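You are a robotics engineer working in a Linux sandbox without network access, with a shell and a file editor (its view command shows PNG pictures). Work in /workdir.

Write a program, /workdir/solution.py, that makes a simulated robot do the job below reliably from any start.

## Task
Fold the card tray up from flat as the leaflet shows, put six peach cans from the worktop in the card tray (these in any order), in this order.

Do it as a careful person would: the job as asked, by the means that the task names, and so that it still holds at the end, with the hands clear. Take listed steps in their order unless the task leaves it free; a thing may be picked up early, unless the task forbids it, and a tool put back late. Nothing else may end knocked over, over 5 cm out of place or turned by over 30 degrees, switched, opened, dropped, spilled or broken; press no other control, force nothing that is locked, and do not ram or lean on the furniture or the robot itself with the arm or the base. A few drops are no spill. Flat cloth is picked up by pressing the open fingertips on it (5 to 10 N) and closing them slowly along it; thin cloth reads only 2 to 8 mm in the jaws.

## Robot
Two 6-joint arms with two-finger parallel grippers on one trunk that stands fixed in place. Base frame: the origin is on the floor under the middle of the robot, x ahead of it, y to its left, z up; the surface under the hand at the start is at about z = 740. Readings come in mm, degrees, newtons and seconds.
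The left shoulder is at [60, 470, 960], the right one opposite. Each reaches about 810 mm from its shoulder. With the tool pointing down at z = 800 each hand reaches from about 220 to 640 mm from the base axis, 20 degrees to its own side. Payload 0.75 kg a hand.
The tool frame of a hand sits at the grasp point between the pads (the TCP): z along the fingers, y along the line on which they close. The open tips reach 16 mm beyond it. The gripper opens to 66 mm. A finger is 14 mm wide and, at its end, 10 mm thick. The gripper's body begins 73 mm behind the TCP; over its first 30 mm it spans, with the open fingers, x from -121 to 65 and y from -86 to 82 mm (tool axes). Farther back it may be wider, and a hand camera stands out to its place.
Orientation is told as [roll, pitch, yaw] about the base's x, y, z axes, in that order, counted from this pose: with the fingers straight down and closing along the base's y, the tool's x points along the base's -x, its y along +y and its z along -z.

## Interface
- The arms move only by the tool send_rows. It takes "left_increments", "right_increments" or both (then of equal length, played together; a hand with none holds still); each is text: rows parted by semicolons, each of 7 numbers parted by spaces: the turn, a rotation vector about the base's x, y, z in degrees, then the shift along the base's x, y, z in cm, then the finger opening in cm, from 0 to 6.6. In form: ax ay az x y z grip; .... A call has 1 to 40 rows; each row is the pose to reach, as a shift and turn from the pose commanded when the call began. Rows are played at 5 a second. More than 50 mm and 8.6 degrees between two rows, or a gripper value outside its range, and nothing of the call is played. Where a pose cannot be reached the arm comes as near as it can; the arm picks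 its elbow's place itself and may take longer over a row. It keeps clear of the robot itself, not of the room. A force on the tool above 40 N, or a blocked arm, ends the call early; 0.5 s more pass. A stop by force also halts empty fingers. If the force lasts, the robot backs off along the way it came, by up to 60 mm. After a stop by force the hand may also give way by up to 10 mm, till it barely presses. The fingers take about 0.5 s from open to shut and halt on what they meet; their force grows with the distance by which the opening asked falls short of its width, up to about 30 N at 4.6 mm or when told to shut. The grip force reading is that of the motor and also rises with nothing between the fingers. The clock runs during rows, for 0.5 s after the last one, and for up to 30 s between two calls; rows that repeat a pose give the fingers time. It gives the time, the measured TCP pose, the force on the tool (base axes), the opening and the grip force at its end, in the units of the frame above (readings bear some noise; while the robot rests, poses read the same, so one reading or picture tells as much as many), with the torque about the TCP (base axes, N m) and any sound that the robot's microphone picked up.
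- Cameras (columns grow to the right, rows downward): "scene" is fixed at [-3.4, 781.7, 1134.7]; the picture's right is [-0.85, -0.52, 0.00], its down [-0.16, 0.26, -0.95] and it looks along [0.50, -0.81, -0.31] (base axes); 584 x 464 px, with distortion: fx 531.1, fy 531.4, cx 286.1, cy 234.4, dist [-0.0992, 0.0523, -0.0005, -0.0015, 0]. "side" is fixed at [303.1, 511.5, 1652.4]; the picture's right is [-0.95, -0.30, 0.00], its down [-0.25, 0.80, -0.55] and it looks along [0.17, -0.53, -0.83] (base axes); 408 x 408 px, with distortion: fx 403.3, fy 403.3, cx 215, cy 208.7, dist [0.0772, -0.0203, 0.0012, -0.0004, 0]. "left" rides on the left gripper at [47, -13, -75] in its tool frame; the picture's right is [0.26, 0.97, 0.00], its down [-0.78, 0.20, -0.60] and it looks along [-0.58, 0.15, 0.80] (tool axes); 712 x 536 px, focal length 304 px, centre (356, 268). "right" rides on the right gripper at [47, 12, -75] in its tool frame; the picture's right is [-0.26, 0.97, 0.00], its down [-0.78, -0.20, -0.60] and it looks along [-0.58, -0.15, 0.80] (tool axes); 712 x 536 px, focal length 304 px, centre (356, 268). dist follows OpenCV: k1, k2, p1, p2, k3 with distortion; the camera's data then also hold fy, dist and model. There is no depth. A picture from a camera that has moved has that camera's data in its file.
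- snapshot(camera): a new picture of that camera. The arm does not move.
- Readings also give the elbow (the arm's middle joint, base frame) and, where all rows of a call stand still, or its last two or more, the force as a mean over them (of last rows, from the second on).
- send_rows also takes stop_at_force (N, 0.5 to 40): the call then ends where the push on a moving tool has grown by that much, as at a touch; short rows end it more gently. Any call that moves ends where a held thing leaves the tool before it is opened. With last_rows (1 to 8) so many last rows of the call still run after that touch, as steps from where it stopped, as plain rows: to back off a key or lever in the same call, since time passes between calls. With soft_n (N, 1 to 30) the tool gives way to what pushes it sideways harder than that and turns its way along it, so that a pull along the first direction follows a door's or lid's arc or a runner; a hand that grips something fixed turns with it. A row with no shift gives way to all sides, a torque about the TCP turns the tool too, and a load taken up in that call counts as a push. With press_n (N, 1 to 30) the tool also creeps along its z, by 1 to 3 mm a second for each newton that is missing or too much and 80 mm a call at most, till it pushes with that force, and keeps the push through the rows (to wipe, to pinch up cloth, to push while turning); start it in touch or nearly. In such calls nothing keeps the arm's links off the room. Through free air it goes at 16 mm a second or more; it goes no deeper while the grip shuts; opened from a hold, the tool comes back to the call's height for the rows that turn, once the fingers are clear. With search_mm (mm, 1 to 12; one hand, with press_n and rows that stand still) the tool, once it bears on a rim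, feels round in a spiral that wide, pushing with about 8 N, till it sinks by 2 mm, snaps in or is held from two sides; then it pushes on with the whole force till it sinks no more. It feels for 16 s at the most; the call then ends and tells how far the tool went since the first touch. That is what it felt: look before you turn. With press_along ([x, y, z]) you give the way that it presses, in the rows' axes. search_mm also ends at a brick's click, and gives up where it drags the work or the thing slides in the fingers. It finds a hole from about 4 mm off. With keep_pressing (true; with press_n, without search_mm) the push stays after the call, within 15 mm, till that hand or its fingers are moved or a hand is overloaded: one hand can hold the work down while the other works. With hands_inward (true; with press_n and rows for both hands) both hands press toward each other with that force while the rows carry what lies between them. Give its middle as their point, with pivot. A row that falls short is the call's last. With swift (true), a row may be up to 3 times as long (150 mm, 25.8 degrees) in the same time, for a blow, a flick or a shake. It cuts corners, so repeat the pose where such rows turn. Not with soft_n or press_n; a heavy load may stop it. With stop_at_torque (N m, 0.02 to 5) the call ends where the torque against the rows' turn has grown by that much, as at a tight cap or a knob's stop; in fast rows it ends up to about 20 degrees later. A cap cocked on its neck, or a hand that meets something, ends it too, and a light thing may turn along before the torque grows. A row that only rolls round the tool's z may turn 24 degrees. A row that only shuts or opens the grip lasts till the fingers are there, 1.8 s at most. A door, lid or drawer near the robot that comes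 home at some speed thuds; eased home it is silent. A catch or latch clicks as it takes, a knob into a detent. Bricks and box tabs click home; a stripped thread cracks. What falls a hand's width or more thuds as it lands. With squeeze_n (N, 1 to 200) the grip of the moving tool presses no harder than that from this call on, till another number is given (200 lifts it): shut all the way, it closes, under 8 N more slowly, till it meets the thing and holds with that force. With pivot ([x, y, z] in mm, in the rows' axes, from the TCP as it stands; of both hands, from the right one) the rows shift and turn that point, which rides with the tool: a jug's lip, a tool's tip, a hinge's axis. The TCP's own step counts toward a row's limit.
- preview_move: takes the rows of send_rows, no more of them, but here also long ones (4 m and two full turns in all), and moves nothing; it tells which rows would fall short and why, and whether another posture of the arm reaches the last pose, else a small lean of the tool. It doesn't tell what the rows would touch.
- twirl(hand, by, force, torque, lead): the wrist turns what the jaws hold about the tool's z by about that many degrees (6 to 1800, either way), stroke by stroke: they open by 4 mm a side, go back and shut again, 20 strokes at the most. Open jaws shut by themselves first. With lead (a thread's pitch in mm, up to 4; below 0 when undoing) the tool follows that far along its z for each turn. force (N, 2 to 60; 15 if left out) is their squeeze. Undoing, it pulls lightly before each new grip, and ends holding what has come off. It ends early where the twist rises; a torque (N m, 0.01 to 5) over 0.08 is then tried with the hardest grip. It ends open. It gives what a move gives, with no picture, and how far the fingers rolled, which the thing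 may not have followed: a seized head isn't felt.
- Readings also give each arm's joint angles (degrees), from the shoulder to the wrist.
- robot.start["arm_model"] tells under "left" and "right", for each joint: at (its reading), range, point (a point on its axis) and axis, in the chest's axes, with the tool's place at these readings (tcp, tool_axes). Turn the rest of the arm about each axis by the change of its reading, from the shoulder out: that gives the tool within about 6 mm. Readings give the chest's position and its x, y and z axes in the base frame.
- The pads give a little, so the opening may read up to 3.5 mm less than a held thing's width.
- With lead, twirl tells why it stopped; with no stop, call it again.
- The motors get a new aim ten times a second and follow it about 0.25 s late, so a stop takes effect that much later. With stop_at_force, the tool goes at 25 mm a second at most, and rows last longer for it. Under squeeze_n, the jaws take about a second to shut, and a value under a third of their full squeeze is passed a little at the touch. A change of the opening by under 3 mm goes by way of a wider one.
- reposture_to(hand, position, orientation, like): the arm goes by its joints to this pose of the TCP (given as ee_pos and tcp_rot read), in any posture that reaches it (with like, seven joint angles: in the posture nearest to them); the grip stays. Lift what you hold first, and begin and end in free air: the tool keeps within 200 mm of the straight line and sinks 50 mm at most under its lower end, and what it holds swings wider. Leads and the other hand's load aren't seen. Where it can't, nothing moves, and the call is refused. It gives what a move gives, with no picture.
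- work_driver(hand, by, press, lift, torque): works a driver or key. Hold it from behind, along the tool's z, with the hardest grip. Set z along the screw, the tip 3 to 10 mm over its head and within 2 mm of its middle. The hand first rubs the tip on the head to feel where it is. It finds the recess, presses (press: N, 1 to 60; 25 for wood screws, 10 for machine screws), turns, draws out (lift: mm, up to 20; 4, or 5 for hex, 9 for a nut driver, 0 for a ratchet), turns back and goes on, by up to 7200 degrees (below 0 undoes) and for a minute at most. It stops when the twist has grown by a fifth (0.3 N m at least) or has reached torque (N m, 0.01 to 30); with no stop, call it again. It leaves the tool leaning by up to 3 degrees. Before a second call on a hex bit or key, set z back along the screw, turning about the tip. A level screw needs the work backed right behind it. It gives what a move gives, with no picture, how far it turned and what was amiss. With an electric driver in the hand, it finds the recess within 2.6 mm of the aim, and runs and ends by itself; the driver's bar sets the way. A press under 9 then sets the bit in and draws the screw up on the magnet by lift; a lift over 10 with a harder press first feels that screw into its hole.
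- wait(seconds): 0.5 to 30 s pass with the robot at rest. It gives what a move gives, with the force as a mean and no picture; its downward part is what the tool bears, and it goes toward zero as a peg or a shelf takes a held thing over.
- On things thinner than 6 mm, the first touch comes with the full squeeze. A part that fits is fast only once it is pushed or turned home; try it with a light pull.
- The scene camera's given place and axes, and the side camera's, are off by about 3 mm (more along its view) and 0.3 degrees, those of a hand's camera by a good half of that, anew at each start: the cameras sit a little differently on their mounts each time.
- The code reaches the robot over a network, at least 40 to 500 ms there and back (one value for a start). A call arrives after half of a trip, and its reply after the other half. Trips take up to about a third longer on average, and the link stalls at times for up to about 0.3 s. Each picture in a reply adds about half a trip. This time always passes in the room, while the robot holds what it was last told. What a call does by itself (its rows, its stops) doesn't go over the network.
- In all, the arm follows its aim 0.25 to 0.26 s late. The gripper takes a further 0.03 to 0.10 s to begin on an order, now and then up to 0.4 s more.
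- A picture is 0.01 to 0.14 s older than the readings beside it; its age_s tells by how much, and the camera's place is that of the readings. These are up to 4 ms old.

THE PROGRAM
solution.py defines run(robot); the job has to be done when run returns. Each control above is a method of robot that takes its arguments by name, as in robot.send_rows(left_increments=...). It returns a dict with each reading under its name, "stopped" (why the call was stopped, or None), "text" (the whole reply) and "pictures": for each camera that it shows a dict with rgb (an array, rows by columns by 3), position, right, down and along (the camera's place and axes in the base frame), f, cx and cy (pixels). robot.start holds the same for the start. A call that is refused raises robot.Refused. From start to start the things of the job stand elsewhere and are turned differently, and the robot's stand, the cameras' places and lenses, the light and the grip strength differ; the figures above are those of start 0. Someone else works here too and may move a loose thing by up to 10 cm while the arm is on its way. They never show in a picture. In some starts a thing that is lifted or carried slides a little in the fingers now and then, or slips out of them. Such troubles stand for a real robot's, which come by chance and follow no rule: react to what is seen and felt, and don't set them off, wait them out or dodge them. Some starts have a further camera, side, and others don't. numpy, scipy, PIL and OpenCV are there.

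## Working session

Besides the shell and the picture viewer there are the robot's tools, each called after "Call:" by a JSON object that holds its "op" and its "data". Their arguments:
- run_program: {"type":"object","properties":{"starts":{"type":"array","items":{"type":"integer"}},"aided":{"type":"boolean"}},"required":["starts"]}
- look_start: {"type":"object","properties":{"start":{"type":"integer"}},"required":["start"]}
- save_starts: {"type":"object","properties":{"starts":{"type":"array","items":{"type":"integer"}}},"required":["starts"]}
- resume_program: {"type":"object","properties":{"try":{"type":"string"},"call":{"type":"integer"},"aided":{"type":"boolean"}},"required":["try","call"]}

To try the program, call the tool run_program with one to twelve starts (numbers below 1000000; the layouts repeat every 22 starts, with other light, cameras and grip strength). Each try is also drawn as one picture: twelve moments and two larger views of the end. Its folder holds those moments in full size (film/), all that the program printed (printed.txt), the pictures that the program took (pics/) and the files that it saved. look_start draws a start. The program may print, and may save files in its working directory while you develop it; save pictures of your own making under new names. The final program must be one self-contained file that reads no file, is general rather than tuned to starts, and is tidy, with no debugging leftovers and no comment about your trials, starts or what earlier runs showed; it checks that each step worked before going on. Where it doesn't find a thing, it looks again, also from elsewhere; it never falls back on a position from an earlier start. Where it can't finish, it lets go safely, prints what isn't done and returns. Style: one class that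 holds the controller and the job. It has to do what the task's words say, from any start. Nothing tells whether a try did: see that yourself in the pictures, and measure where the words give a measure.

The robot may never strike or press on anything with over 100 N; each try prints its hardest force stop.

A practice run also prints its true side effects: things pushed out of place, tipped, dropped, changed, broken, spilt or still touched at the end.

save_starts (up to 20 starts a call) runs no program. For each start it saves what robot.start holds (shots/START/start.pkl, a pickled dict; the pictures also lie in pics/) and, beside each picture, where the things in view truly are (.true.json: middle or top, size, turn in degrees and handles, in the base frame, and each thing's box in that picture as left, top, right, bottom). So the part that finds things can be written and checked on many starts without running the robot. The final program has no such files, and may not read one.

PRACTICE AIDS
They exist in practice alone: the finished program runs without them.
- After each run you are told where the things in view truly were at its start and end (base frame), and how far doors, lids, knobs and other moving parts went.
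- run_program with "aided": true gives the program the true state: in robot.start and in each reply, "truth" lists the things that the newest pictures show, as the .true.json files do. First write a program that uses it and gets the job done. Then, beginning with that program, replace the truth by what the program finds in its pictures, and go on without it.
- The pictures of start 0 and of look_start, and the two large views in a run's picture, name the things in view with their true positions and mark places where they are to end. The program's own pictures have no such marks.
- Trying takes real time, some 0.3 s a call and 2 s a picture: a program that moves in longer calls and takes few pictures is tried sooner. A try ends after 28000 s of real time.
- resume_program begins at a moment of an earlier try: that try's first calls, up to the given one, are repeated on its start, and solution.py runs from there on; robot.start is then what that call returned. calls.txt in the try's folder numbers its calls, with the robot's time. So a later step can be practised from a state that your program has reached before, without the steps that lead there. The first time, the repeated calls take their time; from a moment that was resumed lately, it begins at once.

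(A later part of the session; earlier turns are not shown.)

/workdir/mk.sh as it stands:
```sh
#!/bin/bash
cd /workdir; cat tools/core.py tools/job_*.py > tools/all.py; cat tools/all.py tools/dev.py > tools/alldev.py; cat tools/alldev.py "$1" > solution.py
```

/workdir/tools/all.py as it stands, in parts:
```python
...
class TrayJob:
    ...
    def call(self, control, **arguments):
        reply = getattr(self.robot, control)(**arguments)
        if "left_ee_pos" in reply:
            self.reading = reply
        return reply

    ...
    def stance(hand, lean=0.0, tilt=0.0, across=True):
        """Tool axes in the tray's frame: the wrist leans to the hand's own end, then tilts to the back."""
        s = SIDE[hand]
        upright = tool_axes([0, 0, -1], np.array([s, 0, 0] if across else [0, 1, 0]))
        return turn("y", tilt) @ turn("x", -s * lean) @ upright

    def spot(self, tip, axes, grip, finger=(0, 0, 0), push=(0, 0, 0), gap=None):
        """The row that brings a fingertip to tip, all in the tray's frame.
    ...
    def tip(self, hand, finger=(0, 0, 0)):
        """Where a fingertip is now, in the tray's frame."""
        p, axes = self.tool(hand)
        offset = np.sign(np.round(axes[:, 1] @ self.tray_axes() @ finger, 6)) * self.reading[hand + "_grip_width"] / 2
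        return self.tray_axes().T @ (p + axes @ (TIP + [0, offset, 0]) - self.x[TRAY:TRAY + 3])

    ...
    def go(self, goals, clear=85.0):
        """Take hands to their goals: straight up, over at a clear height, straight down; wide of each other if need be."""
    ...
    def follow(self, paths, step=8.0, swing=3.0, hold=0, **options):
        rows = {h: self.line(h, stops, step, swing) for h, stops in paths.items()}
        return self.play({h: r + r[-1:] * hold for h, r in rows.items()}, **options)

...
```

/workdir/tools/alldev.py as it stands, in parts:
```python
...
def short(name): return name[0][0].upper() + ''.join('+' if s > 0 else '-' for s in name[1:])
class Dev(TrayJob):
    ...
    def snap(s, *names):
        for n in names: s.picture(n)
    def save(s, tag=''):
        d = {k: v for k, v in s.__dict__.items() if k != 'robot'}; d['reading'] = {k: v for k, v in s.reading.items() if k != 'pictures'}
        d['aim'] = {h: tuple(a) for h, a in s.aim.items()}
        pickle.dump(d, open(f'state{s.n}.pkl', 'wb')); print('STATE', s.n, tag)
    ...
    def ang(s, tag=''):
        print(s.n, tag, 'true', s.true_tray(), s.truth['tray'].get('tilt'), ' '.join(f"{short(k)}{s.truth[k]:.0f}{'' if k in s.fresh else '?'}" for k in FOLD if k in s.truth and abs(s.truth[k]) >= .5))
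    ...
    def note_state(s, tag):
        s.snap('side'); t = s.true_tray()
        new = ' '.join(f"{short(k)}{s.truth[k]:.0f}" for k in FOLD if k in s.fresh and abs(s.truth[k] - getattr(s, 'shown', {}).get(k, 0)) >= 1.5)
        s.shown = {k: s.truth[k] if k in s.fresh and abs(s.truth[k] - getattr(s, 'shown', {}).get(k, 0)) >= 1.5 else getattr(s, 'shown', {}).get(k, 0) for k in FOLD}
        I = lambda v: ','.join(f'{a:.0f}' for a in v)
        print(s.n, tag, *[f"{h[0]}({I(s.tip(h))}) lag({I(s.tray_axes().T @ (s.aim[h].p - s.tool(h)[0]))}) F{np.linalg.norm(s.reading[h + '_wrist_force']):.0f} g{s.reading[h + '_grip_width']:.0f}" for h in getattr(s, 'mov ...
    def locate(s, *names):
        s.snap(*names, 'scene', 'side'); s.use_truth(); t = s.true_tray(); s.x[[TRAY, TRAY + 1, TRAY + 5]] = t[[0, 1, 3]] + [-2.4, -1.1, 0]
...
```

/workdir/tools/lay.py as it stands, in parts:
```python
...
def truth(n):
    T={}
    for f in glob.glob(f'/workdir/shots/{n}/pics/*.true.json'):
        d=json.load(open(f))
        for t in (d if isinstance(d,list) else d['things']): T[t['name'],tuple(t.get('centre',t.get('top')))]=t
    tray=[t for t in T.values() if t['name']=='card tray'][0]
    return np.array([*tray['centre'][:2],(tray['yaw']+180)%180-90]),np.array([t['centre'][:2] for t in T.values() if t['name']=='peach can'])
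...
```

Call:
{"op": "resume_program", "data": {"try": "039_start9", "call": 215, "aided": true}}

```text
start 9: the program ran to its end; ended at 439 s after 22 calls; force stops 0; side effects: none; picture: runs/041_start9/film.png
truly, at the start (base frame, mm): card tray middle [405.0, -49.0, 741.0], turned -80.0 degrees; peach can middle [563.0, 243.0, 785.0], turned -9.0 degrees; card tray inside top [409.0, -48.0, 743.0], turned -80.0 degrees; peach can middle [401.0, -318.0, 785.0], turned -46.0 degrees; peach can middle [326.0, 300.0, 785.0], turned -140.0 degrees; peach can middle [573.0, -323.0, 785.0], turned -133.0 degrees; peach can middle [415.0, 282.0, 785.0], turned -85.0 degrees; peach can middle [303.0, -346.0, 785.0], turned -117.0 degrees; card tray right front ear middle [330.0, -209.0, 741.0], turned to 0.0 degrees (shut 90.0, open 0.0); card tray right outer wall middle [430.0, -187.0, 741.0], turned to 0.0 degrees (shut 90.0, open 0.0); card tray right wall top middle [435.0, -216.0, 741.0], turned to 0.0 degrees (shut 90.0, open 0.0); card tray right inner wall middle [440.0, -245.0, 741.0], turned to 0.0 degrees (shut 90.0, open 0.0); card tray front wall middle [304.0, -67.0, 741.0], turned to 0.0 degrees (shut 90.0, open 0.0); card tray right back ear middle [531.0, -173.0, 741.0], turned to 0.0 degrees (shut 90.0, open 0.0); card tray left wall top middle [375.0, 118.0, 741.0], turned to 0.0 degrees (shut 90.0, open 0.0); card tray left inner wall middle [370.0, 147.0, 741.0], turned to 0.0 degrees (shut 90.0, open 0.0)
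truly, at the end (base frame, mm): card tray middle [402.0, -64.0, 741.0], turned -79.0 degrees; peach can middle [563.0, 243.0, 785.0], turned -9.0 degrees; card tray inside top [406.0, -63.0, 743.0], turned -79.0 degrees; peach can middle [402.0, -322.0, 785.0], turned -45.0 degrees; peach can middle [326.0, 300.0, 785.0], turned -140.0 degrees; peach can middle [573.0, -323.0, 785.0], turned -133.0 degrees; peach can middle [415.0, 282.0, 785.0], turned -85.0 degrees; peach can middle [303.0, -346.0, 785.0], turned -117.0 degrees; card tray left wall top middle [381.0, 45.0, 796.0], turned to 70.8 degrees (shut 90.0, open 0.0); card tray left inner wall middle [382.0, 39.0, 771.0], turned to 103.9 degrees (shut 90.0, open 0.0); card tray left outer wall middle [380.0, 48.0, 768.0], turned to 89.4 degrees (shut 90.0, open 0.0); card tray left back ear middle [423.0, 53.0, 768.0], turned to 89.6 degrees (shut 90.0, open 0.0); card tray front wall middle [325.0, -79.0, 768.0], turned to 86.2 degrees (shut 90.0, open 0.0); card tray back wall middle [478.0, -49.0, 768.0], turned to 87.6 degrees (shut 90.0, open 0.0); card tray right front ear middle [380.0, -183.0, 769.0], turned to 85.6 degrees (shut 90.0, open 0.0); card tray right back ear middle [465.0, -166.0, 768.0], turned to 86.6 degrees (shut 90.0, open 0.0)
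truly, parts that move: card tray right front ear turns from 90 (shut) to 0 (open) degrees: 0 at the start, 0 to 86 on the way, 85.6 at the end; card tray right outer wall turns from 90 (shut) to 0 (open) degrees: 0 at the start, 0 to 0.2 on the way, 0.2 at the end; card tray right wall top turns from 90 (shut) to 0 (open) degrees: 0 at the start, -1.5 to 0 on the way, -1.5 at the end; card tray right inner wall turns from 90 (shut) to 0 (open) degrees: 0 at the start, -1.1 to 0 on the way, -1.1 at the end; card tray front wall turns from 90 (shut) to 0 (open) degrees: 0 at the start, 0 to 86.2 on the way, 86.2 at the end; card tray right back ear turns from 90 (shut) to 0 (open) degrees: 0 at the start, 0 to 87 on the way, 86.6 at the end; card tray left wall top turns from 90 (shut) to 0 (open) degrees: 0 at the start, 0 to 98 on the way, 70.8 at the end; card tray left inner wall turns from 90 (shut) to 0 (open) degrees: 0 at the start, 0 to 103.9 on the way, 103.9 at the end
217 holder off r(-21,-168,154) lag(1,-2,-2) F7 g66 | 400,-62,11  
STATE 217 
219 sq l(0,98,23) lag(-0,0,-3) F9 g34 | 401,-62,11  T+93 I+50
221 sq l(1,96,17) lag(-1,2,-5) F5 g35 | 401,-64,11  T+96
223 sq l(2,101,16) lag(-2,2,-4) F6 g22 | 402,-66,11  T+90 I+73
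225 sq l(2,102,16) lag(-2,2,-4) F8 g18 | 402,-65,10  T+78 I+89
227 sq l(2,106,16) lag(-1,1,-2) F7 g12 | 402,-65,11 t1 T+71 I+103
229 sq l(1,108,16) lag(-1,1,-1) F9 g12 | 402,-63,11 t7 T--2
232  true [402. -63. 755.  11.] 7 W+88 W-86 E++90 E-+90? O+89 T+71 I+104 E+-87? E--86 T--2 I--1?
STATE 232 
234 off l(-0,100,91) lag(0,0,1) F3 g30 | 402,-64,11
```

```bash
cd /workdir; cat > exp/e33.py <<'E'
def run(robot):
    b=Dev(robot,'/workdir/runs/041_start9/state217.pkl'); self=b
    s=1; hand,other='left','right'
    row=lambda z,g,lean,gap,f=0: self.spot((0,115,z),self.stance(hand,lean,across=False),g,(0,s,0),gap=gap,push=(0,0,-f))
    for z,g,lean,gap,f in ((20,38,0,38,0),(7,38,0,38,3),(7,0,0,18,3),(7,24,0,18,3),(7,0,0,14,3),(7,24,0,14,3),(7,0,0,12,3),(7,24,0,12,3),(7,0,0,12,3)):
        self.follow({hand:[row(z,g,lean,gap,f)]},4,hold=3); b.note_state('sq'); print(b.reading['left_grip_force'])
    b.snap('scene','left','right'); b.ang(); b.save()
    self.follow({hand:[row(7,30,0,30),row(90,30,0,30)]},8); b.note_state('off');b.snap('scene','left','right')
E
./mk.sh exp/e33.py
```

```text
(no output)
```

Call:
{"op": "resume_program", "data": {"try": "041_start9", "call": 217, "aided": true}}

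```text
start 9: the program ran to its end; ended at 445 s after 26 calls; force stops 0; side effects: can tray left side is still touched; can tray left inner is still touched; picture: runs/042_start9/film.png
truly, at the start (base frame, mm): card tray middle [405.0, -49.0, 741.0], turned -80.0 degrees; peach can middle [563.0, 243.0, 785.0], turned -9.0 degrees; card tray inside top [409.0, -48.0, 743.0], turned -80.0 degrees; peach can middle [401.0, -318.0, 785.0], turned -46.0 degrees; peach can middle [326.0, 300.0, 785.0], turned -140.0 degrees; peach can middle [573.0, -323.0, 785.0], turned -133.0 degrees; peach can middle [415.0, 282.0, 785.0], turned -85.0 degrees; peach can middle [303.0, -346.0, 785.0], turned -117.0 degrees; card tray right front ear middle [330.0, -209.0, 741.0], turned to 0.0 degrees (shut 90.0, open 0.0); card tray right outer wall middle [430.0, -187.0, 741.0], turned to 0.0 degrees (shut 90.0, open 0.0); card tray right wall top middle [435.0, -216.0, 741.0], turned to 0.0 degrees (shut 90.0, open 0.0); card tray right inner wall middle [440.0, -245.0, 741.0], turned to 0.0 degrees (shut 90.0, open 0.0); card tray front wall middle [304.0, -67.0, 741.0], turned to 0.0 degrees (shut 90.0, open 0.0); card tray right back ear middle [531.0, -173.0, 741.0], turned to 0.0 degrees (shut 90.0, open 0.0); card tray left wall top middle [375.0, 118.0, 741.0], turned to 0.0 degrees (shut 90.0, open 0.0); card tray left inner wall middle [370.0, 147.0, 741.0], turned to 0.0 degrees (shut 90.0, open 0.0)
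truly, at the end (base frame, mm): card tray middle [400.0, -57.0, 797.0], turned -79.0 degrees; peach can middle [563.0, 243.0, 785.0], turned -9.0 degrees; card tray inside top [404.0, -56.0, 798.0], turned -79.0 degrees; peach can middle [402.0, -321.0, 785.0], turned -46.0 degrees; peach can middle [326.0, 300.0, 785.0], turned -140.0 degrees; peach can middle [573.0, -323.0, 785.0], turned -133.0 degrees; peach can middle [415.0, 282.0, 785.0], turned -85.0 degrees; peach can middle [303.0, -346.0, 785.0], turned -117.0 degrees; card tray left outer wall middle [381.0, 45.0, 851.0], turned to 87.7 degrees (shut 90.0, open 0.0); card tray left inner wall middle [384.0, 28.0, 852.0], turned to 87.6 degrees (shut 90.0, open 0.0); card tray left wall top middle [382.0, 36.0, 878.0], turned to 68.5 degrees (shut 90.0, open 0.0); card tray front wall middle [325.0, -78.0, 822.0], turned to 86.2 degrees (shut 90.0, open 0.0); card tray back wall middle [478.0, -49.0, 822.0], turned to 87.6 degrees (shut 90.0, open 0.0); card tray right front ear middle [379.0, -179.0, 795.0], turned to 84.8 degrees (shut 90.0, open 0.0); card tray right back ear middle [465.0, -162.0, 794.0], turned to 85.8 degrees (shut 90.0, open 0.0); card tray right outer wall middle [426.0, -190.0, 762.0], turned to 0.9 degrees (shut 90.0, open 0.0)
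truly, parts that move: card tray right front ear turns from 90 (shut) to 0 (open) degrees: 0 at the start, 0 to 86 on the way, 84.8 at the end; card tray right outer wall turns from 90 (shut) to 0 (open) degrees: 0 at the start, 0 to 0.9 on the way, 0.9 at the end; card tray right wall top turns from 90 (shut) to 0 (open) degrees: 0 at the start, 0 to 0 on the way, 0 at the end; card tray right inner wall turns from 90 (shut) to 0 (open) degrees: 0 at the start, 0 to 0 on the way, 0 at the end; card tray front wall turns from 90 (shut) to 0 (open) degrees: 0 at the start, 0 to 86.2 on the way, 86.2 at the end; card tray right back ear turns from 90 (shut) to 0 (open) degrees: 0 at the start, 0 to 87 on the way, 85.8 at the end; card tray left wall top turns from 90 (shut) to 0 (open) degrees: 0 at the start, 0 to 98 on the way, 68.5 at the end; card tray left inner wall turns from 90 (shut) to 0 (open) degrees: 0 at the start, 0 to 110.1 on the way, 87.6 at the end
219 sq l(0,96,23) lag(-0,0,-3) F9 g38 | 401,-63,11  T+90 I+49
0.9
221 sq l(-1,98,4) lag(1,-2,3) F4 g38 | 400,-61,11  O+88 T+95 I+52
0.7
223 sq l(-0,107,4) lag(0,-1,3) F10 g9 | 402,-65,11  O+90 T+70 I+110 E+-86
20.9
225 sq l(0,108,4) lag(-0,-2,3) F10 g24 | 402,-64,11  
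0.1
227 sq l(1,109,4) lag(-1,-1,3) F9 g9 | 401,-63,11  
21.3
229 sq l(0,110,4) lag(-0,-1,3) F9 g24 | 401,-62,11  
0.1
231 sq l(-0,111,4) lag(-0,-2,3) F4 g9 | 401,-61,11  
20.9
233 sq l(0,111,4) lag(-0,-2,3) F4 g25 | 400,-55,11  O+88 I+94
1.2
235 sq l(0,111,5) lag(-0,-2,2) F4 g9 | 402,-61,11  O+90 I+110
21.1
238  true [402. -61. 742.  11.] 0 W+88 W-86 E++90 E-+90? O+90 T+70 I+110 E+-86 E--85
STATE 238 
240 off l(-0,101,89) lag(0,-1,1) F4 g31 | 400,-57,11 t15 O+88 T+68 I+88
```

```bash
cd /workdir; python3 - <<'E'
import pickle,cv2,numpy as np,glob
ims=[]
for f in ['runs/042_start9/snap237_left.pkl','runs/042_start9/snap238_right.pkl','runs/041_start9/snap236_left.pkl','runs/041_start9/snap237_right.pkl']:
    d=pickle.load(open(f,'rb')); im=(255*(d['pic']['rgb'][...,::-1]/255.)**.6).astype(np.uint8); ims.append(im)
cv2.imwrite('v/a.png',np.vstack([np.hstack(ims[:2]),np.hstack(ims[2:])]))
d=pickle.load(open('runs/042_start9/snap237_left.pkl','rb'))
for t in d['raw']:
    if 'card' in t['name']: print(t)
E
```

```text
{'name': 'card tray', 'centre': [402.0, -61.0, 742.0], 'size': [226.0, 153.0, 3.0], 'yaw': -79.0, 'tilt': 0, 'foot_top_z': [740.0, 744.0]}
{'name': 'card tray inside', 'top': [405.0, -60.0, 744.0], 'size': [182.0, 126.0], 'yaw': -79.0}
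{'name': 'card tray left outer wall', 'centre': [381.0, 50.0, 770.0], 'moves': 'turns', 'axis': [0.98, 0.19, 0.0], 'pivot': [381.0, 50.0, 743.0], 'now': 90.0, 'shut_open': [90.0, 0.0]}
{'name': 'card tray left inner wall', 'centre': [382.0, 44.0, 772.0], 'handles': [[382.0, 44.0, 754.0]], 'moves': 'turns', 'axis': [0.98, 0.19, 0.0], 'pivot': [382.0, 44.0, 798.0], 'now': 109.8, 'shut_open': [90.0, 0.0]}
{'name': 'card tray left wall top', 'centre': [381.0, 47.0, 797.0], 'moves': 'turns', 'axis': [0.98, 0.19, 0.0], 'pivot': [381.0, 50.0, 796.0], 'now': 70.3, 'shut_open': [90.0, 0.0]}
{'name': 'card tray front wall', 'centre': [325.0, -76.0, 769.0], 'moves': 'turns', 'axis': [-0.19, 0.98, 0.0], 'pivot': [326.0, -75.0, 742.0], 'now': 86.2, 'shut_open': [90.0, 0.0]}
{'name': 'card tray back wall', 'centre': [478.0, -47.0, 769.0], 'moves': 'turns', 'axis': [0.19, -0.98, 0.0], 'pivot': [477.0, -47.0, 742.0], 'now': 87.6, 'shut_open': [90.0, 0.0]}
{'name': 'card tray right front ear', 'centre': [379.0, -180.0, 769.0], 'handles': [[409.0, -177.0, 767.0]], 'moves': 'turns', 'axis': [-0.06, -0.02, 1.0], 'pivot': [345.0, -184.0, 769.0], 'now': 84.8, 'shut_open': [90.0, 0.0]}
{'name': 'card tray right back ear', 'centre': [465.0, -164.0, 769.0], 'handles': [[436.0, -171.0, 766.0]], 'moves': 'turns', 'axis': [-0.04, 0.0, -1.0], 'pivot': [498.0, -155.0, 769.0], 'now': 85.9, 'shut_open': [90.0, 0.0]}
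{'name': 'card tray right wall top', 'centre': [433.0, -228.0, 742.0], 'moves': 'turns', 'axis': [-0.98, -0.19, 0.0], 'pivot': [432.0, -225.0, 742.0], 'now': 0.0, 'shut_open': [90.0, 0.0]}
```

View /workdir/v/a.png

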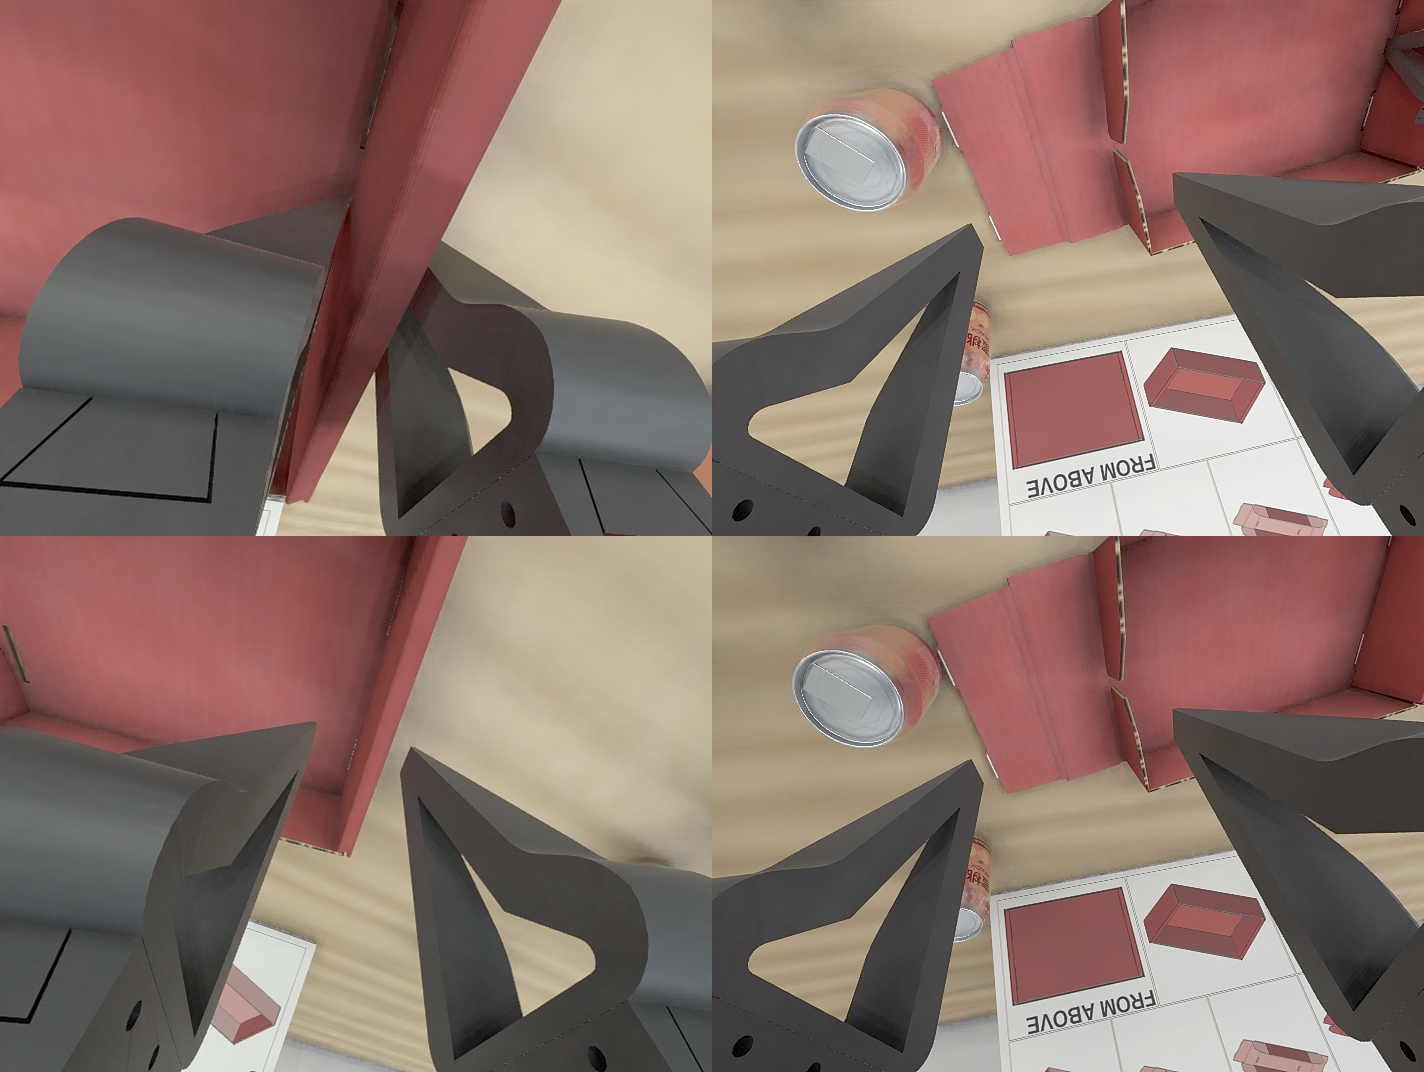

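```bash
cd /workdir; cat > exp/e34.py <<'E'
def run(robot):
    b=Dev(robot,'/workdir/runs/041_start9/state217.pkl'); self=b
    s=1; hand,other='left','right'
    row=lambda z,g,lean,gap,f=0: self.spot((0,113,z),self.stance(hand,lean,across=False),g,(0,s,0),gap=gap,push=(0,0,-f))
    for z,g,lean,gap,f in ((20,38,0,38,0),(8,38,0,38,2),(8,0,0,14,2)):
        self.follow({hand:[row(z,g,lean,gap,f)]},4,hold=3); b.note_state('sq'); print(b.reading['left_grip_force'])
    self.call('wait',seconds=15); b.note_state('held'); b.save()
    self.follow({hand:[row(8,30,0,20)]},hold=3); b.note_state('open')
    self.follow({hand:[row(75,30,0,20)]},8); b.note_state('off'); b.locate(); b.save()
    A=self.stance(hand,10)
    self.go({hand:self.spot((0,109,66),A,40)},90)
    for f in (5,12,18,24,30):
        self.follow({hand:[self.spot((0,109,56),A,40,push=(0,0,-f))]},4,hold=2); b.note_state(f'press {f}')
    b.snap('scene','left','right'); b.save()
    self.follow({hand:[self.spot((0,109,90),A,40)]},8); b.note_state('off'); b.snap('scene','left','right')
E
./mk.sh exp/e34.py
```

```text
(no output)
```

Call:
{"op": "resume_program", "data": {"try": "041_start9", "call": 217, "aided": true}}

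```text
start 9: the program ran to its end; ended at 464 s after 33 calls; force stops 0; side effects: none; picture: runs/043_start9/film.png
truly, at the start (base frame, mm): card tray middle [405.0, -49.0, 741.0], turned -80.0 degrees; peach can middle [563.0, 243.0, 785.0], turned -9.0 degrees; card tray inside top [409.0, -48.0, 743.0], turned -80.0 degrees; peach can middle [401.0, -318.0, 785.0], turned -46.0 degrees; peach can middle [326.0, 300.0, 785.0], turned -140.0 degrees; peach can middle [573.0, -323.0, 785.0], turned -133.0 degrees; peach can middle [415.0, 282.0, 785.0], turned -85.0 degrees; peach can middle [303.0, -346.0, 785.0], turned -117.0 degrees; card tray right front ear middle [330.0, -209.0, 741.0], turned to 0.0 degrees (shut 90.0, open 0.0); card tray right outer wall middle [430.0, -187.0, 741.0], turned to 0.0 degrees (shut 90.0, open 0.0); card tray right wall top middle [435.0, -216.0, 741.0], turned to 0.0 degrees (shut 90.0, open 0.0); card tray right inner wall middle [440.0, -245.0, 741.0], turned to 0.0 degrees (shut 90.0, open 0.0); card tray front wall middle [304.0, -67.0, 741.0], turned to 0.0 degrees (shut 90.0, open 0.0); card tray right back ear middle [531.0, -173.0, 741.0], turned to 0.0 degrees (shut 90.0, open 0.0); card tray left wall top middle [375.0, 118.0, 741.0], turned to 0.0 degrees (shut 90.0, open 0.0); card tray left inner wall middle [370.0, 147.0, 741.0], turned to 0.0 degrees (shut 90.0, open 0.0)
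truly, at the end (base frame, mm): card tray middle [405.0, -64.0, 741.0], turned -80.0 degrees; peach can middle [563.0, 243.0, 785.0], turned -9.0 degrees; card tray inside top [409.0, -64.0, 743.0], turned -80.0 degrees; peach can middle [402.0, -324.0, 785.0], turned -46.0 degrees; peach can middle [326.0, 300.0, 785.0], turned -140.0 degrees; peach can middle [573.0, -323.0, 785.0], turned -133.0 degrees; peach can middle [415.0, 282.0, 785.0], turned -85.0 degrees; peach can middle [303.0, -346.0, 785.0], turned -117.0 degrees; card tray left inner wall middle [382.0, 59.0, 795.0], turned to 58.3 degrees (shut 90.0, open 0.0); card tray left wall top middle [378.0, 83.0, 782.0], turned to 56.4 degrees (shut 90.0, open 0.0); card tray left outer wall middle [381.0, 66.0, 760.0], turned to 44.7 degrees (shut 90.0, open 0.0); card tray left front ear middle [342.0, 39.0, 768.0], turned to 84.6 degrees (shut 90.0, open 0.0); card tray left back ear middle [427.0, 54.0, 768.0], turned to 85.3 degrees (shut 90.0, open 0.0); card tray right front ear middle [382.0, -183.0, 768.0], turned to 85.2 degrees (shut 90.0, open 0.0); card tray front wall middle [328.0, -78.0, 768.0], turned to 87.2 degrees (shut 90.0, open 0.0); card tray back wall middle [481.0, -50.0, 768.0], turned to 87.6 degrees (shut 90.0, open 0.0)
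truly, parts that move: card tray right front ear turns from 90 (shut) to 0 (open) degrees: 0 at the start, 0 to 86 on the way, 85.2 at the end; card tray right outer wall turns from 90 (shut) to 0 (open) degrees: 0 at the start, 0 to 0.2 on the way, 0.2 at the end; card tray right wall top turns from 90 (shut) to 0 (open) degrees: 0 at the start, 0 to 0.4 on the way, 0.4 at the end; card tray right inner wall turns from 90 (shut) to 0 (open) degrees: 0 at the start, 0 to 0 on the way, 0 at the end; card tray front wall turns from 90 (shut) to 0 (open) degrees: 0 at the start, 0 to 87.2 on the way, 87.2 at the end; card tray right back ear turns from 90 (shut) to 0 (open) degrees: 0 at the start, 0 to 87 on the way, 86.3 at the end; card tray left wall top turns from 90 (shut) to 0 (open) degrees: 0 at the start, 0 to 98 on the way, 56.4 at the end; card tray left inner wall turns from 90 (shut) to 0 (open) degrees: 0 at the start, 0 to 109.6 on the way, 58.3 at the end
219 sq l(1,94,22) lag(-1,0,-2) F10 g38 | 402,-64,11  T+90 I+49
1.1
221 sq l(-1,95,8) lag(1,-1,-0) F4 g38 | 402,-64,11  T+95 I+52
1.2
223 sq l(0,107,8) lag(-0,-1,0) F8 g9 | 402,-65,11  T+70 I+110
21.4
225 held l(1,108,10) lag(-1,-2,-2) F3 g9 | 403,-64,11  
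STATE 225 
227 open l(2,103,11) lag(-2,-0,-3) F9 g30 | 403,-60,11  O+88 I+87 E+-86
229 off l(0,104,74) lag(-0,-1,1) F4 g30 | 400,-54,11 t11 I+84
STATE 231 
234 press 5 l(-1,112,54) lag(1,-3,3) F10 g40 | 405,-67,10  E++86 O+51 T+60 I+60
236 press 12 l(-1,113,53) lag(1,-4,4) F15 g40 | 405,-67,10 t1 
238 press 18 l(-1,114,52) lag(1,-5,4) F21 g40 | 405,-67,10 t1 O+49
240 press 24 l(-1,115,52) lag(1,-5,5) F29 g40 | 405,-67,10 t2 T+64 I+57
242 press 30 l(-1,116,51) lag(1,-7,6) F38 g40 | 405,-66,10 t4 T+70 I+51
STATE 245 
247 off l(3,110,90) lag(-3,-1,1) F3 g40 | 405,-64,10  E-+85 O+45 T+56 I+58
```

```bash
cd /workdir; cat > exp/e35.py <<'E'
def run(robot):
    b=Dev(robot,'/workdir/runs/043_start9/state225.pkl'); self=b
    s=1; hand,other='left','right'
    def rep(tag):
        b.snap('side'); print(b.n,tag,'g',b.reading['left_grip_width'],b.reading['left_grip_force'],*[f"{short(k)}{b.truth[k]:.1f}" for k in (('outer',1),('top',1),('inner',1),('ear',1,1))],b.truth['tray']['tilt'],b.tip(hand))
    rep('start')
    for sq in (14,10,8,6,5,4,3,2):
        self.follow({hand:[self.aim[hand]]},hold=9,squeeze_n=sq); rep(sq)
    b.save(); b.snap('left')
    for sq in (5,8,12):
        self.follow({hand:[self.aim[hand]]},hold=9,squeeze_n=sq); rep(sq)
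E
./mk.sh exp/e35.py
```

```text
(no output)
```

Call:
{"op": "resume_program", "data": {"try": "043_start9", "call": 225, "aided": true}}

```text
start 9: the program ran to its end; ended at 476 s after 24 calls; force stops 0; side effects: can tray left side is still touched; can tray left inner is still touched; picture: runs/044_start9/film.png
truly, at the start (base frame, mm): card tray middle [405.0, -49.0, 741.0], turned -80.0 degrees; peach can middle [563.0, 243.0, 785.0], turned -9.0 degrees; card tray inside top [409.0, -48.0, 743.0], turned -80.0 degrees; peach can middle [401.0, -318.0, 785.0], turned -46.0 degrees; peach can middle [326.0, 300.0, 785.0], turned -140.0 degrees; peach can middle [573.0, -323.0, 785.0], turned -133.0 degrees; peach can middle [415.0, 282.0, 785.0], turned -85.0 degrees; peach can middle [303.0, -346.0, 785.0], turned -117.0 degrees; card tray right front ear middle [330.0, -209.0, 741.0], turned to 0.0 degrees (shut 90.0, open 0.0); card tray right outer wall middle [430.0, -187.0, 741.0], turned to 0.0 degrees (shut 90.0, open 0.0); card tray right wall top middle [435.0, -216.0, 741.0], turned to 0.0 degrees (shut 90.0, open 0.0); card tray right inner wall middle [440.0, -245.0, 741.0], turned to 0.0 degrees (shut 90.0, open 0.0); card tray front wall middle [304.0, -67.0, 741.0], turned to 0.0 degrees (shut 90.0, open 0.0); card tray right back ear middle [531.0, -173.0, 741.0], turned to 0.0 degrees (shut 90.0, open 0.0); card tray left wall top middle [375.0, 118.0, 741.0], turned to 0.0 degrees (shut 90.0, open 0.0); card tray left inner wall middle [370.0, 147.0, 741.0], turned to 0.0 degrees (shut 90.0, open 0.0)
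truly, at the end (base frame, mm): card tray middle [403.0, -65.0, 749.0], turned -79.0 degrees; peach can middle [563.0, 243.0, 785.0], turned -9.0 degrees; card tray inside top [407.0, -64.0, 751.0], turned -79.0 degrees; peach can middle [402.0, -321.0, 785.0], turned -46.0 degrees; peach can middle [326.0, 300.0, 785.0], turned -140.0 degrees; peach can middle [573.0, -323.0, 785.0], turned -133.0 degrees; peach can middle [415.0, 282.0, 785.0], turned -85.0 degrees; peach can middle [303.0, -346.0, 785.0], turned -117.0 degrees; card tray left outer wall middle [382.0, 47.0, 776.0], turned to 89.9 degrees (shut 90.0, open 0.0); card tray left inner wall middle [384.0, 40.0, 778.0], turned to 108.0 degrees (shut 90.0, open 0.0); card tray left wall top middle [383.0, 43.0, 803.0], turned to 72.1 degrees (shut 90.0, open 0.0); card tray left back ear middle [425.0, 51.0, 776.0], turned to 89.7 degrees (shut 90.0, open 0.0); card tray front wall middle [326.0, -79.0, 776.0], turned to 86.2 degrees (shut 90.0, open 0.0); card tray back wall middle [480.0, -50.0, 776.0], turned to 87.6 degrees (shut 90.0, open 0.0); card tray right front ear middle [381.0, -184.0, 777.0], turned to 85.4 degrees (shut 90.0, open 0.0); card tray right back ear middle [467.0, -167.0, 776.0], turned to 86.4 degrees (shut 90.0, open 0.0)
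truly, parts that move: card tray right front ear turns from 90 (shut) to 0 (open) degrees: 0 at the start, 0 to 86 on the way, 85.4 at the end; card tray right outer wall turns from 90 (shut) to 0 (open) degrees: 0 at the start, 0 to 0.2 on the way, 0.2 at the end; card tray right wall top turns from 90 (shut) to 0 (open) degrees: 0 at the start, 0 to 0 on the way, 0 at the end; card tray right inner wall turns from 90 (shut) to 0 (open) degrees: 0 at the start, 0 to 0 on the way, 0 at the end; card tray front wall turns from 90 (shut) to 0 (open) degrees: 0 at the start, 0 to 86.2 on the way, 86.2 at the end; card tray right back ear turns from 90 (shut) to 0 (open) degrees: 0 at the start, 0 to 87 on the way, 86.4 at the end; card tray left wall top turns from 90 (shut) to 0 (open) degrees: 0 at the start, 0 to 98 on the way, 72.1 at the end; card tray left inner wall turns from 90 (shut) to 0 (open) degrees: 0 at the start, 0 to 109.6 on the way, 108 at the end
226 start g 8.8 21.3 O+89.9 T+70.6 I+109.5 E++89.5 0 [  1.  107.4  10. ]
228 14 g 9.0 13.5 O+89.9 T+70.6 I+109.5 E++89.5 0 [  1.2 107.3  10.4]
230 10 g 9.1 10.8 O+89.9 T+70.6 I+109.5 E++89.5 0 [  1.3 107.7  10.9]
232 8 g 9.0 8.7 O+89.9 T+70.6 I+109.5 E++89.5 0 [  1.3 107.7  11.1]
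234 6 g 9.0 6.9 O+89.9 T+70.6 I+109.5 E++89.5 0 [  1.3 107.7  11.3]
236 5 g 9.0 6.3 O+89.9 T+70.6 I+109.5 E++89.5 0 [  1.3 107.4  11.4]
238 4 g 9.1 4.9 O+89.9 T+70.7 I+109.3 E++89.5 0 [  0.9 108.   12.6]
240 3 g 9.1 4.3 O+89.9 T+70.7 I+109.2 E++89.5 0 [  1.4 107.4  13.3]
242 2 g 9.5 2.3 O+89.9 T+71.4 I+108.1 E++89.5 0 [  1.6 106.8  13.3]
STATE 242 
245 5 g 9.4 4.2 O+89.9 T+71.8 I+107.9 E++89.5 0 [  1.7 106.9  13.7]
247 8 g 9.1 7.5 O+89.9 T+72.0 I+108.1 E++89.5 0 [  1.7 107.1  13.9]
249 12 g 9.0 12.1 O+89.9 T+72.1 I+108.0 E++89.5 0 [  1.9 107.1  14.2]
```

```bash
cd /workdir; cat > exp/e36.py <<'E'
def run(robot):
    b=Dev(robot,'/workdir/runs/043_start9/state225.pkl'); self=b
    s=1; hand,other='left','right'
    def rep(tag):
        b.snap('side'); print(b.n,tag,'g',b.reading['left_grip_width'],b.reading['left_grip_force'],*[f"{short(k)}{b.truth[k]:.1f}" for k in (('outer',1),('top',1),('inner',1),('ear',1,1))],b.truth['tray']['tilt'],b.tip(hand),b.reading['left_wrist_force'])
    row=lambda z,g,lean,gap,f=0: self.spot((0,113,z),self.stance(hand,lean,across=False),g,(0,s,0),gap=gap,push=(0,0,-f))
    self.follow({hand:[self.aim[hand]]},hold=4,squeeze_n=9); rep(9)
    for z,f in ((8,6),(6,11),(4,16),(3,22)):
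        self.follow({hand:[row(z,0,0,10,f)]},4,hold=3); rep(f)
    b.save(); b.snap('left')
    self.follow({hand:[row(6,0,0,10,0)]},4,hold=2); rep('ease')
    self.follow({hand:[row(6,40,0,10,0)]},4,hold=3,squeeze_n=200); rep('open')
    self.follow({hand:[row(90,40,0,10,0)]}); rep('off'); b.snap('left','scene'); b.save()
E
./mk.sh exp/e36.py
```

```text
(no output)
```

Call:
{"op": "resume_program", "data": {"try": "043_start9", "call": 225, "aided": true}}

```text
start 9: the program ran to its end; ended at 460 s after 19 calls; force stops 0; side effects: none; picture: runs/045_start9/film.png
truly, at the start (base frame, mm): card tray middle [405.0, -49.0, 741.0], turned -80.0 degrees; peach can middle [563.0, 243.0, 785.0], turned -9.0 degrees; card tray inside top [409.0, -48.0, 743.0], turned -80.0 degrees; peach can middle [401.0, -318.0, 785.0], turned -46.0 degrees; peach can middle [326.0, 300.0, 785.0], turned -140.0 degrees; peach can middle [573.0, -323.0, 785.0], turned -133.0 degrees; peach can middle [415.0, 282.0, 785.0], turned -85.0 degrees; peach can middle [303.0, -346.0, 785.0], turned -117.0 degrees; card tray right front ear middle [330.0, -209.0, 741.0], turned to 0.0 degrees (shut 90.0, open 0.0); card tray right outer wall middle [430.0, -187.0, 741.0], turned to 0.0 degrees (shut 90.0, open 0.0); card tray right wall top middle [435.0, -216.0, 741.0], turned to 0.0 degrees (shut 90.0, open 0.0); card tray right inner wall middle [440.0, -245.0, 741.0], turned to 0.0 degrees (shut 90.0, open 0.0); card tray front wall middle [304.0, -67.0, 741.0], turned to 0.0 degrees (shut 90.0, open 0.0); card tray right back ear middle [531.0, -173.0, 741.0], turned to 0.0 degrees (shut 90.0, open 0.0); card tray left wall top middle [375.0, 118.0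, 741.0], turned to 0.0 degrees (shut 90.0, open 0.0); card tray left inner wall middle [370.0, 147.0, 741.0], turned to 0.0 degrees (shut 90.0, open 0.0)
truly, at the end (base frame, mm): card tray middle [403.0, -62.0, 741.0], turned -79.0 degrees; peach can middle [563.0, 243.0, 785.0], turned -9.0 degrees; card tray inside top [407.0, -61.0, 743.0], turned -79.0 degrees; peach can middle [402.0, -321.0, 785.0], turned -46.0 degrees; peach can middle [326.0, 300.0, 785.0], turned -140.0 degrees; peach can middle [573.0, -323.0, 785.0], turned -133.0 degrees; peach can middle [415.0, 282.0, 785.0], turned -85.0 degrees; peach can middle [303.0, -346.0, 785.0], turned -117.0 degrees; card tray left wall top middle [382.0, 46.0, 795.0], turned to 79.7 degrees (shut 90.0, open 0.0); card tray left inner wall middle [383.0, 42.0, 770.0], turned to 99.4 degrees (shut 90.0, open 0.0); card tray left outer wall middle [381.0, 49.0, 768.0], turned to 89.5 degrees (shut 90.0, open 0.0); card tray left back ear middle [424.0, 54.0, 768.0], turned to 89.6 degrees (shut 90.0, open 0.0); card tray front wall middle [326.0, -77.0, 768.0], turned to 86.2 degrees (shut 90.0, open 0.0); card tray back wall middle [479.0, -47.0, 768.0], turned to 87.6 degrees (shut 90.0, open 0.0); card tray right front ear middle [381.0, -181.0, 769.0], turned to 85.4 degrees (shut 90.0, open 0.0); card tray right back ear middle [467.0, -164.0, 768.0], turned to 86.4 degrees (shut 90.0, open 0.0)
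truly, parts that move: card tray right front ear turns from 90 (shut) to 0 (open) degrees: 0 at the start, 0 to 85.4 on the way, 85.4 at the end; card tray right outer wall turns from 90 (shut) to 0 (open) degrees: 0 at the start, 0 to 0 on the way, 0 at the end; card tray right wall top turns from 90 (shut) to 0 (open) degrees: 0 at the start, 0 to 0 on the way, 0 at the end; card tray right inner wall turns from 90 (shut) to 0 (open) degrees: 0 at the start, 0 to 0 on the way, 0 at the end; card tray front wall turns from 90 (shut) to 0 (open) degrees: 0 at the start, 0 to 86.2 on the way, 86.2 at the end; card tray right back ear turns from 90 (shut) to 0 (open) degrees: 0 at the start, 0 to 86.5 on the way, 86.4 at the end; card tray left wall top turns from 90 (shut) to 0 (open) degrees: 0 at the start, 0 to 79.9 on the way, 79.7 at the end; card tray left inner wall turns from 90 (shut) to 0 (open) degrees: 0 at the start, 0 to 109.5 on the way, 99.4 at the end
227 9 g 9.2 9.6 O+89.9 T+70.6 I+109.5 E++89.7 0 [  1.1 107.4  10.2] [1.6, -1.8, -1.0]
  !! 228 ['heard: click, click']
229 6 g 9.3 9.7 O+90.0 T+79.8 I+100.6 E++89.7 0 [  0.4 110.    5.2] [1.2, -3.5, 12.6]
231 11 g 9.3 9.2 O+89.9 T+79.8 I+100.6 E++89.7 0 [  0.4 110.1   4.8] [-0.8, 1.5, 14.1]
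233 16 g 9.3 9.7 O+89.9 T+79.9 I+100.5 E++89.7 0 [  0.2 110.3   3.2] [-0.4, 0.7, 19.0]
235 22 g 9.3 9.2 O+89.9 T+79.9 I+100.5 E++89.7 0 [  0.3 110.1   2.9] [2.2, -3.1, 30.1]
STATE 235 
238 ease g 9.2 9.6 O+89.6 T+79.9 I+100.5 E++89.6 1 [  1.2 109.9   5.6] [1.0, -0.7, -2.9]
240 open g 40.3 0.1 O+89.5 T+79.7 I+99.4 E++89.6 0 [  1.5 109.4   6.3] [1.0, -0.4, -3.0]
242 off g 40.3 0.0 O+89.5 T+79.7 I+99.4 E++89.6 0 [  1.1 108.3  89.3] [1.4, -0.4, -2.8]
STATE 244
```

```bash
cd /workdir
cat > exp/e37.py <<'E'
def run(robot):
    b=Dev(robot,'/workdir/runs/045_start9/state244.pkl'); self=b
    s=1; hand,other='left','right'
    def rep(tag):
        b.snap('side'); print(b.n,tag,'g',b.reading['left_grip_width'],*[f"{short(k)}{b.truth[k]:.1f}" for k in (('outer',1),('top',1),('inner',1),('ear',1,1),('wall',1),('wall',-1))],b.truth['tray']['tilt'],b.tip(hand),b.reading['left_wrist_force'])
    b.locate()
    A=self.stance(hand,0)
    self.go({hand:self.spot((0,107,70),A,40)},90)
    for f in (5,12,18,24):
        self.follow({hand:[self.spot((0,107,56),A,40,push=(0,0,-f))]},4,hold=2); rep(f'press {f}')
    b.snap('scene','left','right'); b.save()
    self.follow({hand:[self.spot((0,109,90),A,40)]},8); rep('off'); b.snap('scene','left','right')
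    self.call('wait',seconds=30); rep('30'); b.save()
E
./mk.sh exp/e37.py
```

```text
(no output)
```

Call:
{"op": "resume_program", "data": {"try": "045_start9", "call": 244, "aided": true}}

```text
start 9: the program ran to its end; ended at 504 s after 21 calls; force stops 0; side effects: none; picture: runs/046_start9/film.png
truly, at the start (base frame, mm): card tray middle [405.0, -49.0, 741.0], turned -80.0 degrees; peach can middle [563.0, 243.0, 785.0], turned -9.0 degrees; card tray inside top [409.0, -48.0, 743.0], turned -80.0 degrees; peach can middle [401.0, -318.0, 785.0], turned -46.0 degrees; peach can middle [326.0, 300.0, 785.0], turned -140.0 degrees; peach can middle [573.0, -323.0, 785.0], turned -133.0 degrees; peach can middle [415.0, 282.0, 785.0], turned -85.0 degrees; peach can middle [303.0, -346.0, 785.0], turned -117.0 degrees; card tray right front ear middle [330.0, -209.0, 741.0], turned to 0.0 degrees (shut 90.0, open 0.0); card tray right outer wall middle [430.0, -187.0, 741.0], turned to 0.0 degrees (shut 90.0, open 0.0); card tray right wall top middle [435.0, -216.0, 741.0], turned to 0.0 degrees (shut 90.0, open 0.0); card tray right inner wall middle [440.0, -245.0, 741.0], turned to 0.0 degrees (shut 90.0, open 0.0); card tray front wall middle [304.0, -67.0, 741.0], turned to 0.0 degrees (shut 90.0, open 0.0); card tray right back ear middle [531.0, -173.0, 741.0], turned to 0.0 degrees (shut 90.0, open 0.0); card tray left wall top middle [375.0, 118.0, 741.0], turned to 0.0 degrees (shut 90.0, open 0.0); card tray left inner wall middle [370.0, 147.0, 741.0], turned to 0.0 degrees (shut 90.0, open 0.0)
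truly, at the end (base frame, mm): card tray middle [401.0, -56.0, 741.0], turned -79.0 degrees; peach can middle [563.0, 243.0, 785.0], turned -9.0 degrees; card tray inside top [405.0, -56.0, 743.0], turned -79.0 degrees; peach can middle [402.0, -321.0, 785.0], turned -46.0 degrees; peach can middle [326.0, 300.0, 785.0], turned -140.0 degrees; peach can middle [573.0, -323.0, 785.0], turned -133.0 degrees; peach can middle [415.0, 282.0, 785.0], turned -85.0 degrees; peach can middle [303.0, -346.0, 785.0], turned -117.0 degrees; card tray left wall top middle [379.0, 52.0, 794.0], turned to 92.5 degrees (shut 90.0, open 0.0); card tray left inner wall middle [380.0, 48.0, 768.0], turned to 86.7 degrees (shut 90.0, open 0.0); card tray left outer wall middle [379.0, 55.0, 768.0], turned to 89.5 degrees (shut 90.0, open 0.0); card tray left back ear middle [422.0, 60.0, 768.0], turned to 89.6 degrees (shut 90.0, open 0.0); card tray left front ear middle [336.0, 43.0, 769.0], turned to 89.6 degrees (shut 90.0, open 0.0); card tray back wall middle [477.0, -41.0, 768.0], turned to 87.6 degrees (shut 90.0, open 0.0); card tray front wall middle [324.0, -72.0, 768.0], turned to 86.2 degrees (shut 90.0, open 0.0); card tray right front ear middle [380.0, -176.0, 769.0], turned to 85.4 degrees (shut 90.0, open 0.0)
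truly, parts that move: card tray right front ear turns from 90 (shut) to 0 (open) degrees: 0 at the start, 0 to 85.4 on the way, 85.4 at the end; card tray right outer wall turns from 90 (shut) to 0 (open) degrees: 0 at the start, 0 to 0 on the way, 0 at the end; card tray right wall top turns from 90 (shut) to 0 (open) degrees: 0 at the start, 0 to 0 on the way, 0 at the end; card tray right inner wall turns from 90 (shut) to 0 (open) degrees: 0 at the start, 0 to 0 on the way, 0 at the end; card tray front wall turns from 90 (shut) to 0 (open) degrees: 0 at the start, 0 to 86.2 on the way, 86.2 at the end; card tray right back ear turns from 90 (shut) to 0 (open) degrees: 0 at the start, 0 to 86.5 on the way, 86.4 at the end; card tray left wall top turns from 90 (shut) to 0 (open) degrees: 0 at the start, 0 to 92.5 on the way, 92.5 at the end; card tray left inner wall turns from 90 (shut) to 0 (open) degrees: 0 at the start, 0 to 109.5 on the way, 86.7 at the end
249 press 5 g 40.2 O+90.5 T+83.0 I+96.1 E++90.0 W+87.6 W-86.2 0 [ -0.3 107.8  56.7] [-0.3, -0.4, 13.5]
251 press 12 g 40.2 O+89.5 T+88.5 I+90.7 E++89.6 W+87.6 W-86.2 0 [ -0.4 108.6  56.2] [-1.1, 0.7, 17.8]
253 press 18 g 40.2 O+89.4 T+89.3 I+90.0 E++89.6 W+87.6 W-86.2 0 [ -0.4 108.6  56. ] [1.2, -2.0, 22.9]
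255 press 24 g 40.2 O+89.4 T+91.7 I+87.6 E++89.6 W+87.6 W-86.2 0 [ -0.2 108.5  55.7] [5.0, -7.0, 30.9]
STATE 258 
260 off g 40.2 O+89.5 T+92.5 I+86.7 E++89.6 W+87.6 W-86.2 0 [  1.  109.3  89.2] [-0.4, 0.9, -3.1]
265 30 g 40.2 O+89.5 T+92.5 I+86.7 E++89.6 W+87.6 W-86.2 0 [  2.4 106.1  99.6] [1.1, -1.3, -1.6]
STATE 265
```

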